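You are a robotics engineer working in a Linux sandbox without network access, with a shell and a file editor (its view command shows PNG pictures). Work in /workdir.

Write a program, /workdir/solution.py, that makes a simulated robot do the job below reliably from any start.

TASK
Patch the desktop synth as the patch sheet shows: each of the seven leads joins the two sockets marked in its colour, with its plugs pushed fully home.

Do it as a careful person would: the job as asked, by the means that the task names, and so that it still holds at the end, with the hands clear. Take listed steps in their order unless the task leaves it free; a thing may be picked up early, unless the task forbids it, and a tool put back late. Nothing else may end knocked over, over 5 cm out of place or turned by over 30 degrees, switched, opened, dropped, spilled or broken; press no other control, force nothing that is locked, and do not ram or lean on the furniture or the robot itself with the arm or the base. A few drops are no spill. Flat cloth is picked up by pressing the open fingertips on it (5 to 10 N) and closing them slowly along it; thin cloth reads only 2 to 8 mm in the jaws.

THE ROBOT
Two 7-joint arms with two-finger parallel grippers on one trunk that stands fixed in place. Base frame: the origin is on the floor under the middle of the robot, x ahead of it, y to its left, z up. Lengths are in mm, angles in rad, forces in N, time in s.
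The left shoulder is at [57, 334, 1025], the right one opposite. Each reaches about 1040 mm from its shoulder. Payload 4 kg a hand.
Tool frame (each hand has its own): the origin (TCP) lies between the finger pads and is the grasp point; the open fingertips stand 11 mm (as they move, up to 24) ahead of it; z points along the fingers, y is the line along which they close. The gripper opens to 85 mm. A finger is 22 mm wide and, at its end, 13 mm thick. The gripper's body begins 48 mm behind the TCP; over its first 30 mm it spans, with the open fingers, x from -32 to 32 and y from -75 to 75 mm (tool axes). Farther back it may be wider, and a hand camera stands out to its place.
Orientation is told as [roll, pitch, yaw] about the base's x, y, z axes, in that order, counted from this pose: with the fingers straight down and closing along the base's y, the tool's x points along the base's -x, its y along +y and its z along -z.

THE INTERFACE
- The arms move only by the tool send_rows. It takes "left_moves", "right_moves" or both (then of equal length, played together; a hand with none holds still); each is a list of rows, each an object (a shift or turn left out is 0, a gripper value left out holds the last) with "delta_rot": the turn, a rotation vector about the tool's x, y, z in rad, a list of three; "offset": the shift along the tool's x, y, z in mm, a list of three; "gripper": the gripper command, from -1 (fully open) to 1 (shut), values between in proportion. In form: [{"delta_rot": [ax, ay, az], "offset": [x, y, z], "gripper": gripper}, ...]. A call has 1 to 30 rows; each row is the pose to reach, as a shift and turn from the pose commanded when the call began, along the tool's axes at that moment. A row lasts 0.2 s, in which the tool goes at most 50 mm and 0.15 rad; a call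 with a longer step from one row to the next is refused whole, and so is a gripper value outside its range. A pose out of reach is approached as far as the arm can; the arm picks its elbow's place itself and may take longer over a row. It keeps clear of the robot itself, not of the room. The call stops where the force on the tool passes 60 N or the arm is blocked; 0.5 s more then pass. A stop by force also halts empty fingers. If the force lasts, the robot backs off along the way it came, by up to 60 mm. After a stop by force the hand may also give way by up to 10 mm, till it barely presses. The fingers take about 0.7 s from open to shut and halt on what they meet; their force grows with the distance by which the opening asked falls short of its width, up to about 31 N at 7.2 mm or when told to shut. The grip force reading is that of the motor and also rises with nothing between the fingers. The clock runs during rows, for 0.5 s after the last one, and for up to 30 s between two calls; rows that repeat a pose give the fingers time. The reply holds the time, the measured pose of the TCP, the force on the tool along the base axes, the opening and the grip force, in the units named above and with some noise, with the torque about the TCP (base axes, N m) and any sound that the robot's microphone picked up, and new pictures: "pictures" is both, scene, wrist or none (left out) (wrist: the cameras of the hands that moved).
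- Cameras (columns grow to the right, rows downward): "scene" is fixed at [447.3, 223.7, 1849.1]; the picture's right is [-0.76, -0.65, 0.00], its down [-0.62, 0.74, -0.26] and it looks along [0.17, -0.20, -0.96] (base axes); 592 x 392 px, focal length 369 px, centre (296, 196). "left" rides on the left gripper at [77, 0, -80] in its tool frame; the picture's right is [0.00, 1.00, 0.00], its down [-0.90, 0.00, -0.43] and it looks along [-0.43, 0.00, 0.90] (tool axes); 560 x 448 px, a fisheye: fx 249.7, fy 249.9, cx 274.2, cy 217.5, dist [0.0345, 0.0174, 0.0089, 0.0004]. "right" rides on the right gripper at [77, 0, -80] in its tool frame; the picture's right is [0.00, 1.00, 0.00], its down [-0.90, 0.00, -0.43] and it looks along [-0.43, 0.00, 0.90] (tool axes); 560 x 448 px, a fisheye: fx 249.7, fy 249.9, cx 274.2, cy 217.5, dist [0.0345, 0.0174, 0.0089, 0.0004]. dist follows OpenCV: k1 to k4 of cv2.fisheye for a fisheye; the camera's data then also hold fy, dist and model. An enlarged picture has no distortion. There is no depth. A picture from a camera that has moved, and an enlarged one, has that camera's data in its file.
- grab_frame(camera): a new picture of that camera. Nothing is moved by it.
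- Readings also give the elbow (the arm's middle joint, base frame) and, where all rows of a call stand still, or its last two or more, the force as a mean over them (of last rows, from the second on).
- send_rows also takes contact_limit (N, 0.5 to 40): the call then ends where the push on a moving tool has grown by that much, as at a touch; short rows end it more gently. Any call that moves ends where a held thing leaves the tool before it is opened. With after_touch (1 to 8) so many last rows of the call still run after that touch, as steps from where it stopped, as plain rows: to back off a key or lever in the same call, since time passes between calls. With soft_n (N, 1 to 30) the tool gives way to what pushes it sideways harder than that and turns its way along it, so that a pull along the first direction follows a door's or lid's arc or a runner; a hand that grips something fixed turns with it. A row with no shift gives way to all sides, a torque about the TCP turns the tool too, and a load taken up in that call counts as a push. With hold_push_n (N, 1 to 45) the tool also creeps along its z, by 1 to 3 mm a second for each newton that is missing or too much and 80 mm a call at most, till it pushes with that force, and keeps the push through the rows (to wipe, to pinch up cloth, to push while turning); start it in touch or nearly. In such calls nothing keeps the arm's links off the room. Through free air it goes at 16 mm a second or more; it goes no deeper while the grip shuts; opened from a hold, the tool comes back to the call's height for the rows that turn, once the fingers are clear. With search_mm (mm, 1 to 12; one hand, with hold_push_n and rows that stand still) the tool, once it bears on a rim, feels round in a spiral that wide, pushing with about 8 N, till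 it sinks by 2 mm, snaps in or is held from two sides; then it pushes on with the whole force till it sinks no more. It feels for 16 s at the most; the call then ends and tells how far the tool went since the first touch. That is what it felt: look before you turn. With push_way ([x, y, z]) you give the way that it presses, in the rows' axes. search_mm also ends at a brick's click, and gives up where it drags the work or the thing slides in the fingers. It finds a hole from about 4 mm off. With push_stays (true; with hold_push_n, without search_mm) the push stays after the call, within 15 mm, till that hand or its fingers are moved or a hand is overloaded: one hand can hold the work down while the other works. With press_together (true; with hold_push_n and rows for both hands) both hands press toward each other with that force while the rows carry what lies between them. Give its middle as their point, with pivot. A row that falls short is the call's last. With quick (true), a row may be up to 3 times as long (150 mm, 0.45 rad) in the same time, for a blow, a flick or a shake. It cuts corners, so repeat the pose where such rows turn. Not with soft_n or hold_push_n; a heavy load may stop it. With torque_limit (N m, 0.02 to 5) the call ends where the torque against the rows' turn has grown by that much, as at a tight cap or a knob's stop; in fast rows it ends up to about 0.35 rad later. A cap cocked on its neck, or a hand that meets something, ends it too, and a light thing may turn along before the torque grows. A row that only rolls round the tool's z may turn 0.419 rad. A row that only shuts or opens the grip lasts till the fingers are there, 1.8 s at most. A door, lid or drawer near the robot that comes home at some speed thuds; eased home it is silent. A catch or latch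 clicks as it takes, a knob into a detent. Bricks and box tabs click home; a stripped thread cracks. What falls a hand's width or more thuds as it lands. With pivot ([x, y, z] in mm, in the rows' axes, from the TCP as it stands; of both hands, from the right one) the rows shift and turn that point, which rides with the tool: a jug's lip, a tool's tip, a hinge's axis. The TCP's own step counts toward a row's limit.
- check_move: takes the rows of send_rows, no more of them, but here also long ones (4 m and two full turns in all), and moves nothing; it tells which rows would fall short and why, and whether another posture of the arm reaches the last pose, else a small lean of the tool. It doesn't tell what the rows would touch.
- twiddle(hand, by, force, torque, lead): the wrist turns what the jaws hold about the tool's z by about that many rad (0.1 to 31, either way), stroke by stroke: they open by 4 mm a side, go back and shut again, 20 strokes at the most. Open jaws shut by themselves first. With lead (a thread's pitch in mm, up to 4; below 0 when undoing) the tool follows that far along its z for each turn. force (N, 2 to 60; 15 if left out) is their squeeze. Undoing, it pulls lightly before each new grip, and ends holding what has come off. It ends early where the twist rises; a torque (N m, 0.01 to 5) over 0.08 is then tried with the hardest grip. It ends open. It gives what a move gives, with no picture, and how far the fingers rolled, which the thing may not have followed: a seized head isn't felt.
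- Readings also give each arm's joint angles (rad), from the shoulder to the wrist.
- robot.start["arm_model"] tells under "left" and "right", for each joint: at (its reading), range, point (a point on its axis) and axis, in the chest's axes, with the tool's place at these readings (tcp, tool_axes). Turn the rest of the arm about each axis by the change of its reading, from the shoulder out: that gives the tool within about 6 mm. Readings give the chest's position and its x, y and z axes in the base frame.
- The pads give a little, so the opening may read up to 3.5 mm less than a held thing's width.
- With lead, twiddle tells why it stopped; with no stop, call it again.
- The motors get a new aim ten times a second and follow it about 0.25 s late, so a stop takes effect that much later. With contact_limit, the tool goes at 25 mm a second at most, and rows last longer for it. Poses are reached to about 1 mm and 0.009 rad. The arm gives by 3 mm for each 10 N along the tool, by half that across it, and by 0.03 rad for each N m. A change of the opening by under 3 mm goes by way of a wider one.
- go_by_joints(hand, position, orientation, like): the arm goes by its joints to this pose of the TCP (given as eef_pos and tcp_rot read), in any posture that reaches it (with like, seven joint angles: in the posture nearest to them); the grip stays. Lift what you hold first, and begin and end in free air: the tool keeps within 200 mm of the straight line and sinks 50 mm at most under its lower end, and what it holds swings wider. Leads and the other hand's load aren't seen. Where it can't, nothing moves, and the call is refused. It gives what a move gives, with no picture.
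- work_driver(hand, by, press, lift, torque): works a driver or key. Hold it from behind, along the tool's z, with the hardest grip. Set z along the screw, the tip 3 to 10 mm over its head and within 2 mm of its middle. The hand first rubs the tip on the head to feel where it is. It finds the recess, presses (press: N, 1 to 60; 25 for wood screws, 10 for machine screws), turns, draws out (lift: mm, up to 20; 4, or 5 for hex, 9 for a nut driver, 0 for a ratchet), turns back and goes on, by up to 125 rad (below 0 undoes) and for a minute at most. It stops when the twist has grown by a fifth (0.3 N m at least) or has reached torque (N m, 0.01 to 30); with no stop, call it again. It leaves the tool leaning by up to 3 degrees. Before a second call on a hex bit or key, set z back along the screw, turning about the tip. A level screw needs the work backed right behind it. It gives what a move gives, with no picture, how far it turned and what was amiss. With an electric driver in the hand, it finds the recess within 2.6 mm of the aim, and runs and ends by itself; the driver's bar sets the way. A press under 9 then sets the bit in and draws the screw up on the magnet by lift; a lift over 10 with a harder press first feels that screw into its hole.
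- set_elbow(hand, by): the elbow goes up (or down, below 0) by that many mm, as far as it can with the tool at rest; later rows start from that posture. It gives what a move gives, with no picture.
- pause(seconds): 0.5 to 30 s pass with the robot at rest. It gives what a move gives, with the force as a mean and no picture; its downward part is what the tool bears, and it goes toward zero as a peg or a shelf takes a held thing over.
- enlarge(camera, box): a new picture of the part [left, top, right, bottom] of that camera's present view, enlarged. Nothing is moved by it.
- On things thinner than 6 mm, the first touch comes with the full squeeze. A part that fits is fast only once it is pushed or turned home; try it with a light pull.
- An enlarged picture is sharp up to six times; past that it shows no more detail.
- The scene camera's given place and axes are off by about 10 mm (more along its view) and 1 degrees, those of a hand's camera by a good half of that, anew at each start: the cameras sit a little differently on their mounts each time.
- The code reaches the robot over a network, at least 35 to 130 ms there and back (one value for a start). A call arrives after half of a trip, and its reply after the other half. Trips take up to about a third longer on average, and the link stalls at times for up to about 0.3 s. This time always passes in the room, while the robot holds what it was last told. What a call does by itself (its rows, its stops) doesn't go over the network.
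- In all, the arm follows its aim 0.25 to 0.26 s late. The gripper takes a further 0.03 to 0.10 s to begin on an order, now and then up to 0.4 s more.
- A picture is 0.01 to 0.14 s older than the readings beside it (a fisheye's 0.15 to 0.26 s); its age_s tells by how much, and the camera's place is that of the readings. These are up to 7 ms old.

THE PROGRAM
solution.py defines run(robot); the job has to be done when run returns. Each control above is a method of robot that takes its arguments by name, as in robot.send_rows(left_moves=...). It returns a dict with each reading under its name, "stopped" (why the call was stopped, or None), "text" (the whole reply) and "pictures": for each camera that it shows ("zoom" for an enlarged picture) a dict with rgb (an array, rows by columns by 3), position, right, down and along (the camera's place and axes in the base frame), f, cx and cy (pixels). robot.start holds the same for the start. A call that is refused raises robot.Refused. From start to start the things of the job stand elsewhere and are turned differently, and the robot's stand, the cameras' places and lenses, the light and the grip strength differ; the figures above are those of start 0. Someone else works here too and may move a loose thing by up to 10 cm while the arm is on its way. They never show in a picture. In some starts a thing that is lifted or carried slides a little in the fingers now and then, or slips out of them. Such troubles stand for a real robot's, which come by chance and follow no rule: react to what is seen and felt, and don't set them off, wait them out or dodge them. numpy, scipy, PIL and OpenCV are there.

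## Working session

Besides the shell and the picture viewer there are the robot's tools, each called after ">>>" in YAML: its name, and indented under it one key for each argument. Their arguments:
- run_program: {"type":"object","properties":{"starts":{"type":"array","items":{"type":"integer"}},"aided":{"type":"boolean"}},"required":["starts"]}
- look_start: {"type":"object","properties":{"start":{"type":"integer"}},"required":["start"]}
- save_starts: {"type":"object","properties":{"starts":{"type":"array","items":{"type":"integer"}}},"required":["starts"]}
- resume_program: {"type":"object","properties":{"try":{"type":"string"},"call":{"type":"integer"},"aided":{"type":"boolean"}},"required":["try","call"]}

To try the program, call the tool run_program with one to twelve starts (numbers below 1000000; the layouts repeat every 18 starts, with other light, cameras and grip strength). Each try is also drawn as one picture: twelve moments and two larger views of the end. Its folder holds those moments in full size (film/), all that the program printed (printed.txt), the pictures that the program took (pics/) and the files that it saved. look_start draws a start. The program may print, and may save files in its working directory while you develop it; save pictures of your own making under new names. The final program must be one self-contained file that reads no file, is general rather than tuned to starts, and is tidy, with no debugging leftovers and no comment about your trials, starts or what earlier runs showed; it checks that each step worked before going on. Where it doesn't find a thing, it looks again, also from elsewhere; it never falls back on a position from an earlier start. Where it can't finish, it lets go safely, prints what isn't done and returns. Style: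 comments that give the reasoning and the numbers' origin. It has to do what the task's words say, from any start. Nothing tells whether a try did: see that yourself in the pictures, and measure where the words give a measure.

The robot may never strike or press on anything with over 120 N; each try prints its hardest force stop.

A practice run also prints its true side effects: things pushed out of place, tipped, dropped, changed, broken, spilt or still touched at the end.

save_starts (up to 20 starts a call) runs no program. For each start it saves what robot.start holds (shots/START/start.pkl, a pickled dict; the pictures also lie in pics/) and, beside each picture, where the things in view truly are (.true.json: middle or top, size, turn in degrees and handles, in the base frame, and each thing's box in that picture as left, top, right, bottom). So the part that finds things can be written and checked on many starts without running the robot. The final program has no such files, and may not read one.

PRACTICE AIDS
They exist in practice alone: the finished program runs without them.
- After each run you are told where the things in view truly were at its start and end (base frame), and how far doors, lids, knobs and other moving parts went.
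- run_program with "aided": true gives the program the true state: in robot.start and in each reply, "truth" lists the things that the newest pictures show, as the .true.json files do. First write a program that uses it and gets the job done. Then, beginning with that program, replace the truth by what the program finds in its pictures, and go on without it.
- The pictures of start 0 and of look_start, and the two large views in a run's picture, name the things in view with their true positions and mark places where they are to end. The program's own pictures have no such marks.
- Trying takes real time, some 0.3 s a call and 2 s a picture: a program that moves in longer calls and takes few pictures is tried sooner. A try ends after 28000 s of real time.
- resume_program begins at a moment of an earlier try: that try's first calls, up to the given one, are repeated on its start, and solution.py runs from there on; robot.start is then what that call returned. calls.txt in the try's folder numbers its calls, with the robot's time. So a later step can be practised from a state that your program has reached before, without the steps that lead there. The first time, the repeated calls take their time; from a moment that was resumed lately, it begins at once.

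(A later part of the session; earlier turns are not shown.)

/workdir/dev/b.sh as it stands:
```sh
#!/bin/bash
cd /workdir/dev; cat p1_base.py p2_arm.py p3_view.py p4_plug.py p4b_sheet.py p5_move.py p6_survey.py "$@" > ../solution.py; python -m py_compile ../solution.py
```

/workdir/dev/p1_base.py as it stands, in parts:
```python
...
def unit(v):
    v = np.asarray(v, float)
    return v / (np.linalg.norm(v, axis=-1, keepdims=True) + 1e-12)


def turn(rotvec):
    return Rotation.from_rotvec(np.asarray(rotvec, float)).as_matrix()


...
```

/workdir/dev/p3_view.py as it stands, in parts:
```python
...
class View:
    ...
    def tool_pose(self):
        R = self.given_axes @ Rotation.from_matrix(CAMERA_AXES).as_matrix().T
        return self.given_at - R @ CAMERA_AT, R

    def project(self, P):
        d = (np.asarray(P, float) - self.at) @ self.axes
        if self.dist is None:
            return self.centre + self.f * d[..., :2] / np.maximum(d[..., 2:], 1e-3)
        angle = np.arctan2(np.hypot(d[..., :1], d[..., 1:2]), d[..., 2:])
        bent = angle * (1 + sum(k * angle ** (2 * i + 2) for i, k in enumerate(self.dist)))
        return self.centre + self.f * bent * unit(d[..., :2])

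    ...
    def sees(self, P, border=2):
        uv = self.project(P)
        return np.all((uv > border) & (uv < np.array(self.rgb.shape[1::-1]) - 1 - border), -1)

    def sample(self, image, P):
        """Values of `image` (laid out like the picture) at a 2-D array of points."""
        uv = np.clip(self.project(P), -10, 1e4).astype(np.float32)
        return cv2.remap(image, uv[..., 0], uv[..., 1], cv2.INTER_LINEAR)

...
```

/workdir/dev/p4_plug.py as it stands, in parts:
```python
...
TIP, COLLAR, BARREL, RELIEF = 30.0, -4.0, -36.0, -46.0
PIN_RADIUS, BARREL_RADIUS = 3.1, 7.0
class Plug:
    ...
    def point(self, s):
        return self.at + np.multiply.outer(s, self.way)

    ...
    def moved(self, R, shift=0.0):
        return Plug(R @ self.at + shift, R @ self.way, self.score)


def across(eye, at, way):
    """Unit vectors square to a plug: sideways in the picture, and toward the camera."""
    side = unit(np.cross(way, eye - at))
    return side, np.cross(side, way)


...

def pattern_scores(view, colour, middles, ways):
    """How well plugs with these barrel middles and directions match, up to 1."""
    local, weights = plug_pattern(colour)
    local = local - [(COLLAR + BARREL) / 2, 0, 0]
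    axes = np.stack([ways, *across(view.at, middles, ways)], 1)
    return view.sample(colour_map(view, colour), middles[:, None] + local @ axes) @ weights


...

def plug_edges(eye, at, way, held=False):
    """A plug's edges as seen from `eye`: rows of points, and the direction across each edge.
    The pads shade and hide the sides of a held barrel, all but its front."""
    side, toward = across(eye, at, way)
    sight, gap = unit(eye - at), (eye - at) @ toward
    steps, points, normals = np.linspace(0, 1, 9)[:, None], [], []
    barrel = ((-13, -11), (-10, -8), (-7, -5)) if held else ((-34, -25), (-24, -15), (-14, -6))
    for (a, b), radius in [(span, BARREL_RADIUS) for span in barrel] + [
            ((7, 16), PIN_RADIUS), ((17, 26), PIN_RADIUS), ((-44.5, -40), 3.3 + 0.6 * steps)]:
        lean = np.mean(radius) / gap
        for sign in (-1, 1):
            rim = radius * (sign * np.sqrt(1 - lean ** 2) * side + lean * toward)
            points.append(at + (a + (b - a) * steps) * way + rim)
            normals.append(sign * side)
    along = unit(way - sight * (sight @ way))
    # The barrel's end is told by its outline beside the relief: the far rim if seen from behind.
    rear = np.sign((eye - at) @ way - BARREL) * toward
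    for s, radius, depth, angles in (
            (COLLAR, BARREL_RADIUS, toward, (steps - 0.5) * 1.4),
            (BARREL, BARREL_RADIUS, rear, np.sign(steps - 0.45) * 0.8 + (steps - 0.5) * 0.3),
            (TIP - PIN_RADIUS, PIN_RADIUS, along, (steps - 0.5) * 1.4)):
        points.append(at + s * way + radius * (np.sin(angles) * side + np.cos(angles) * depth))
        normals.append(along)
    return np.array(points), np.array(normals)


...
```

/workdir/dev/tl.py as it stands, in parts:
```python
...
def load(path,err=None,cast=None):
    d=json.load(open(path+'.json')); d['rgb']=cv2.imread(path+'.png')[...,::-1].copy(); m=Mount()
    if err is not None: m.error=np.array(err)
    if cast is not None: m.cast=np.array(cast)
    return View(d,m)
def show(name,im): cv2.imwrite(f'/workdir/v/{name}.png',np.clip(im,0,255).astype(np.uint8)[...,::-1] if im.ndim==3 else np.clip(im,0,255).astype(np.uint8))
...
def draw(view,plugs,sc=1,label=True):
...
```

View /workdir/v/a.png

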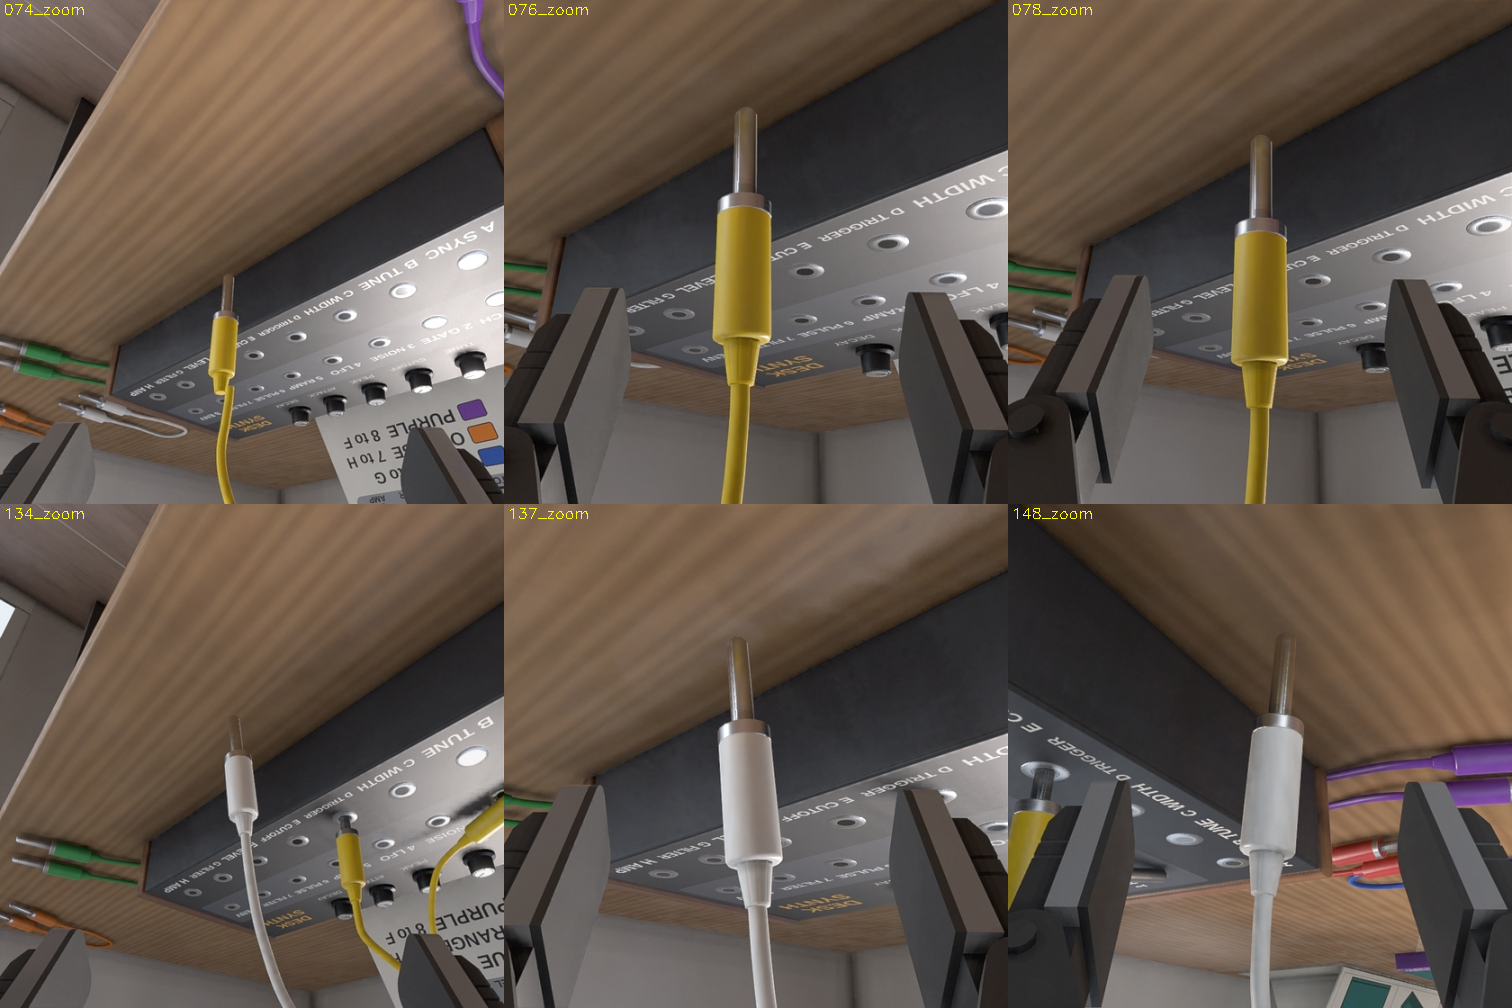

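```bash
cd /workdir/dev; cp p7_job.py p7_old.py; python - <<'E'
s=open('p4_plug.py').read()
a=s.index('def plug_edges(')
s=s[:a]+'''def plug_edges(eye, at, way):
    """A plug's edges as seen from `eye`: rows of points, and the direction across each edge."""
    side, toward = across(eye, at, way)
    sight, gap = unit(eye - at), (eye - at) @ toward
    steps, points, normals = np.linspace(0, 1, 7)[:, None], [], []
    for a, b, radius in ((-34, -27, BARREL_RADIUS), (-25, -18, BARREL_RADIUS), (-14, -11, BARREL_RADIUS),
                         (-10, -8, BARREL_RADIUS), (-7, -5, BARREL_RADIUS), (7, 16, PIN_RADIUS),
                         (17, 26, PIN_RADIUS), (-45, -41, 3.25 + 0.55 * steps)):
        lean = np.mean(radius) / gap
        for sign in (-1, 1):
            rim = radius * (sign * np.sqrt(1 - lean ** 2) * side + lean * toward)
            points.append(at + (a + (b - a) * steps) * way + rim)
            normals.append(sign * side)
    along = unit(way - sight * (sight @ way))
    # The barrel's end is told by its outline beside the relief: the far rim if seen from behind.
    rear = np.sign((eye - at) @ way - BARREL) * toward
    for s, radius, depth, angles in (
            (COLLAR, BARREL_RADIUS, toward, (steps - 0.5) * 1.4),
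            (BARREL, BARREL_RADIUS, rear, np.sign(steps - 0.45) * 0.8 + (steps - 0.5) * 0.3),
            (TIP - PIN_RADIUS, PIN_RADIUS, along, (steps - 0.5) * 1.4)):
        points.append(at + s * way + radius * (np.sin(angles) * side + np.cos(angles) * depth))
        normals.append(along)
    return np.array(points), np.array(normals)


def behind_fingers(eye, pose, points):
    """Which points the closed fingers of a hand at `pose` hide or shade, seen from `eye`."""
    p, R = pose
    eye, rays = (eye - p) @ R, (points - eye) @ R + 1e-9
    hidden = False
    for finger in ([[-12, 6.3, -60], [12, 21, 24]], [[-12, -21, -60], [12, -6.3, 24]]):
        shares = np.sort([(corner - eye) / rays for corner in finger], axis=0)
        hidden = hidden | (shares[0].max(-1) < np.minimum(shares[1].min(-1), 1))
    return hidden


def fit_plug(view, guess, prior, hidden=None):
    """Refine a plug's pose on its edges. `prior(at, way)` gives further misses, each divided by its
    spread; `hidden(points)` tells what cannot be seen. The score is the share of the edges that fit."""
    first, second = np.linalg.svd([guess.way])[2][1:]
    image = view.rgb.astype(np.float32)

    def pose(x):
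        return guess.at + x[:3], unit(guess.way + (x[3] * first + x[4] * second) / 30)

    def edge_misses(x):
        uv = view.project(plug_edges(view.at, *pose(x))[0]).mean(1)
        return np.sum(uv * direction, 1) - wanted

    x = np.zeros(5)
    for reach in (2.2, 1.2, 0.7, 0.5):
        offsets = np.arange(-2 * reach - 0.6, 2 * reach + 0.61, 0.1)
        points, normals = plug_edges(view.at, *pose(x))
        strips = points[:, :, None] + offsets[:, None] * normals[:, None, None]
        profile = view.sample(image, strips.reshape(-1, len(offsets), 3)).reshape(strips.shape).mean(1)
        slope = np.linalg.norm(ndimage.gaussian_filter1d(profile, 2.0, axis=1, order=1, mode="nearest"), axis=-1)
        peak = np.clip((slope * np.exp(-0.5 * (offsets / reach) ** 2)).argmax(1), 3, len(offsets) - 4)
        near = peak[:, None] + np.arange(-3, 4)
        power = np.take_along_axis(slope, near, 1)
        share = power - power.min(1, keepdims=True) + 1e-6
        middle = view.project(points).mean(1)
        step = view.project(points + normals[:, None]).mean(1) - middle
        direction = step / np.sum(step ** 2, 1, keepdims=True)             # pixels to mm across the edge
        wanted = np.sum(middle * direction, 1) + np.sum(offsets[near] * share, 1) / share.sum(1)
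        shown = view.sees(points).all(1) & (True if hidden is None else hidden(points).mean(1) < 0.2)
        weight = np.clip(power.max(1) / 4, 0, 1) * shown
        x = least_squares(lambda x: np.r_[prior(*pose(x)), weight * edge_misses(x) / 0.08], x,
                          loss="cauchy", f_scale=max(1.5, 5 * reach - 2)).x
    plug = Plug(*pose(x), np.sum(np.sqrt(weight) * (abs(edge_misses(x)) < 0.24)) / max(shown.sum(), 7))
    plug.misses, plug.weights = edge_misses(x), weight  # log
    return plug


'''
s=s.replace('''def pattern_scores(view, colour, middles, ways):
    """How well plugs with these barrel middles and directions match, up to 1."""''','''def pattern_scores(view, colour, middles, ways):
    """How well plugs with these barrel middles and directions match, up to 1."""''')
open('p4_plug.py','w').write(s)
E
cat > t15.py <<'E'
exec(open('/workdir/dev/tl.py').read())
errs=open('/workdir/runs/008_start12/log.txt').read().split('mounts ')[1].split('\n')[0]; errs=eval(errs)
ims=[]
for own,side,col,at,way in ((86,87,'yellow',[12.5,0,37.8],[.502,0,.865]),(156,157,'white',[14.6,0,36.1],[.547,0,.837]),(220,221,'green',[14.5,0,35.8],[.568,0,.823])):
    vo=load('/workdir/runs/008_start12/pics/%03d_zoom'%own,*errs[1]); vs=load('/workdir/runs/008_start12/pics/%03d_zoom'%side,*errs[0])
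    p,R=vo.tool_pose(); old=Plug(at,way)
    def prior(at,way):
        at,way=R.T@(at-p),R.T@way
        return np.r_[(at-old.at)/[6,.8,6],(way-old.way)/[.2,.01,.2]]
    best=None
    for a in (-12,-6,0,6,12):
        w=turn([0,np.radians(a),0])@old.way; st=Plug(old.point(-12)+12*w,w)
        t=time.time(); f=fit_plug(vs,st.moved(R,p),prior,lambda P:behind_fingers(vs.at,(p,R),P)); l=f.moved(R.T,-R.T@p)
        print(col,a,l.at,l.way,round(f.score,2),(f.weights>0).sum(),round(time.time()-t,2))
        if best is None or f.score>best.score: best=f
    print(best.weights,best.misses)
    sl=best.moved(R.T,-R.T@p)
    def prior2(at,way):
        at,way=R.T@(at-p),R.T@way
        return np.r_[(at-sl.at*[1,0,1])/[2.5,.8,2.5],(way-sl.way*[1,0,1])/.005]
    f=fit_plug(vo,Plug(sl.at*[1,0,1],sl.way).moved(R,p),prior2,lambda P:behind_fingers(vo.at,(p,R),P)); l=f.moved(R.T,-R.T@p)
    print('  own',l.at,l.way,round(f.score,2),f.weights,f.misses)
    ims+=[draw(vs,[best],1),draw(vo,[f],1)]
show('a',np.vstack([np.hstack(ims[0::2]),np.hstack(ims[1::2])]))
E
python t15.py
```

```text
yellow -12 [ 6.79 -0.22 37.44] [ 0.43 -0.    0.9 ] 0.5 11 0.16
yellow -6 [11.68  0.02 37.19] [ 0.44 -0.    0.9 ] 0.67 7 0.12
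yellow 0 [12.93 -0.05 37.99] [0.46 0.   0.89] 0.46 8 0.13
yellow 6 [15.31  0.14 36.53] [0.59 0.01 0.8 ] 0.72 8 0.14
yellow 12 [13.69  0.58 36.57] [0.65 0.01 0.76] 0.53 10 0.14
[0.   0.   0.   0.   0.   0.   0.   0.   0.   1.   1.   1.   1.   1.   0.   1.   1.   0.   0.59] [-0.33  0.63  0.58  0.03  0.08 -0.01  0.12  1.34 -0.67  1.2  -0.02 -0.1   0.43  0.12 -0.56 -0.    0.01  0.2  -0.05]
  own [16.48 -0.68 38.16] [0.59 0.   0.81] 0.87 [0.   0.91 0.   0.92 0.   1.   1.   1.   1.   1.   1.   0.84 1.   1.   1.   1.   1.   1.   0.14] [ 0.41 -0.28  0.52 -0.17 -0.02  0.07 -0.05  0.04  0.14  0.14 -0.02 -0.14 -0.04 -0.09 -0.03 -0.   -0.01 -0.    0.76]
white -12 [14.45  0.42 38.11] [ 0.27 -0.    0.96] 0.52 9 0.12
white -6 [15.03  0.02 36.9 ] [ 0.45 -0.    0.89] 0.49 8 0.14
white 0 [16.67 -0.68 35.66] [ 0.62 -0.    0.78] 0.63 9 0.18
white 6 [16.68 -0.69 35.66] [ 0.62 -0.    0.78] 0.63 9 0.14
white 12 [17.06 -0.17 34.66] [ 0.71 -0.    0.7 ] 0.47 10 0.33
[0.   0.   0.   0.   0.   0.   0.   1.   0.   1.   1.   1.   1.   1.   0.   1.   1.   0.   0.47] [-0.46  0.01  0.25 -0.25  0.02  0.03 -0.03  0.05 -0.01  0.04  0.28  0.49  0.08  0.57  0.09 -0.03 -0.01 -0.19  0.04]
  own [15.45 -0.93 37.9 ] [ 0.62 -0.    0.78] 0.66 [0.   1.   0.   1.   0.   1.   1.   1.   1.   1.   1.   0.78 1.   0.6  1.   1.   1.   1.   0.49] [ 0.41  0.42  0.63  0.36  0.74  0.2  -0.02 -0.15 -0.03 -0.11 -0.01  0.06 -0.01 -0.24  0.02 -0.33  0.64 -0.02 -0.01]
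green -12 [12.78  4.19 38.75] [0.18 0.08 0.98] 0.81 9 0.19
green -6 [16.21  0.16 37.32] [0.54 0.01 0.84] 0.75 9 0.15
green 0 [16.2  0.2 37.3] [0.54 0.01 0.84] 0.75 9 0.12
green 6 [16.94  0.12 34.78] [ 0.7  -0.16  0.7 ] 0.52 10 0.19
green 12 [16.92  0.24 34.71] [ 0.7  -0.16  0.7 ] 0.63 10 0.17
[0.   0.   0.   0.   0.   0.   0.   1.   1.   1.   1.   0.76 0.04 0.1  0.   0.   1.   0.   0.82] [ 0.57  0.1  -0.6   0.06  0.6  -0.66 -0.45 -0.14 -0.06  0.02  0.07  0.15  0.13 -0.17  0.63 -0.56  0.01  0.68 -0.02]
  own [16.21 -0.36 31.55] [ 0.18 -0.    0.98] 0.62 [0.   0.   1.   1.   1.   1.   1.   1.   1.   1.   0.41 0.44 1.   0.74 1.   1.   1.   0.99 0.16] [ 0.32 -0.43  0.4  -0.21 -0.04  0.08 -0.03  0.25  0.13  0.73 -0.06 -0.27 -0.   -0.01 -1.1  -0.03 -0.01  0.02 -0.34]
```

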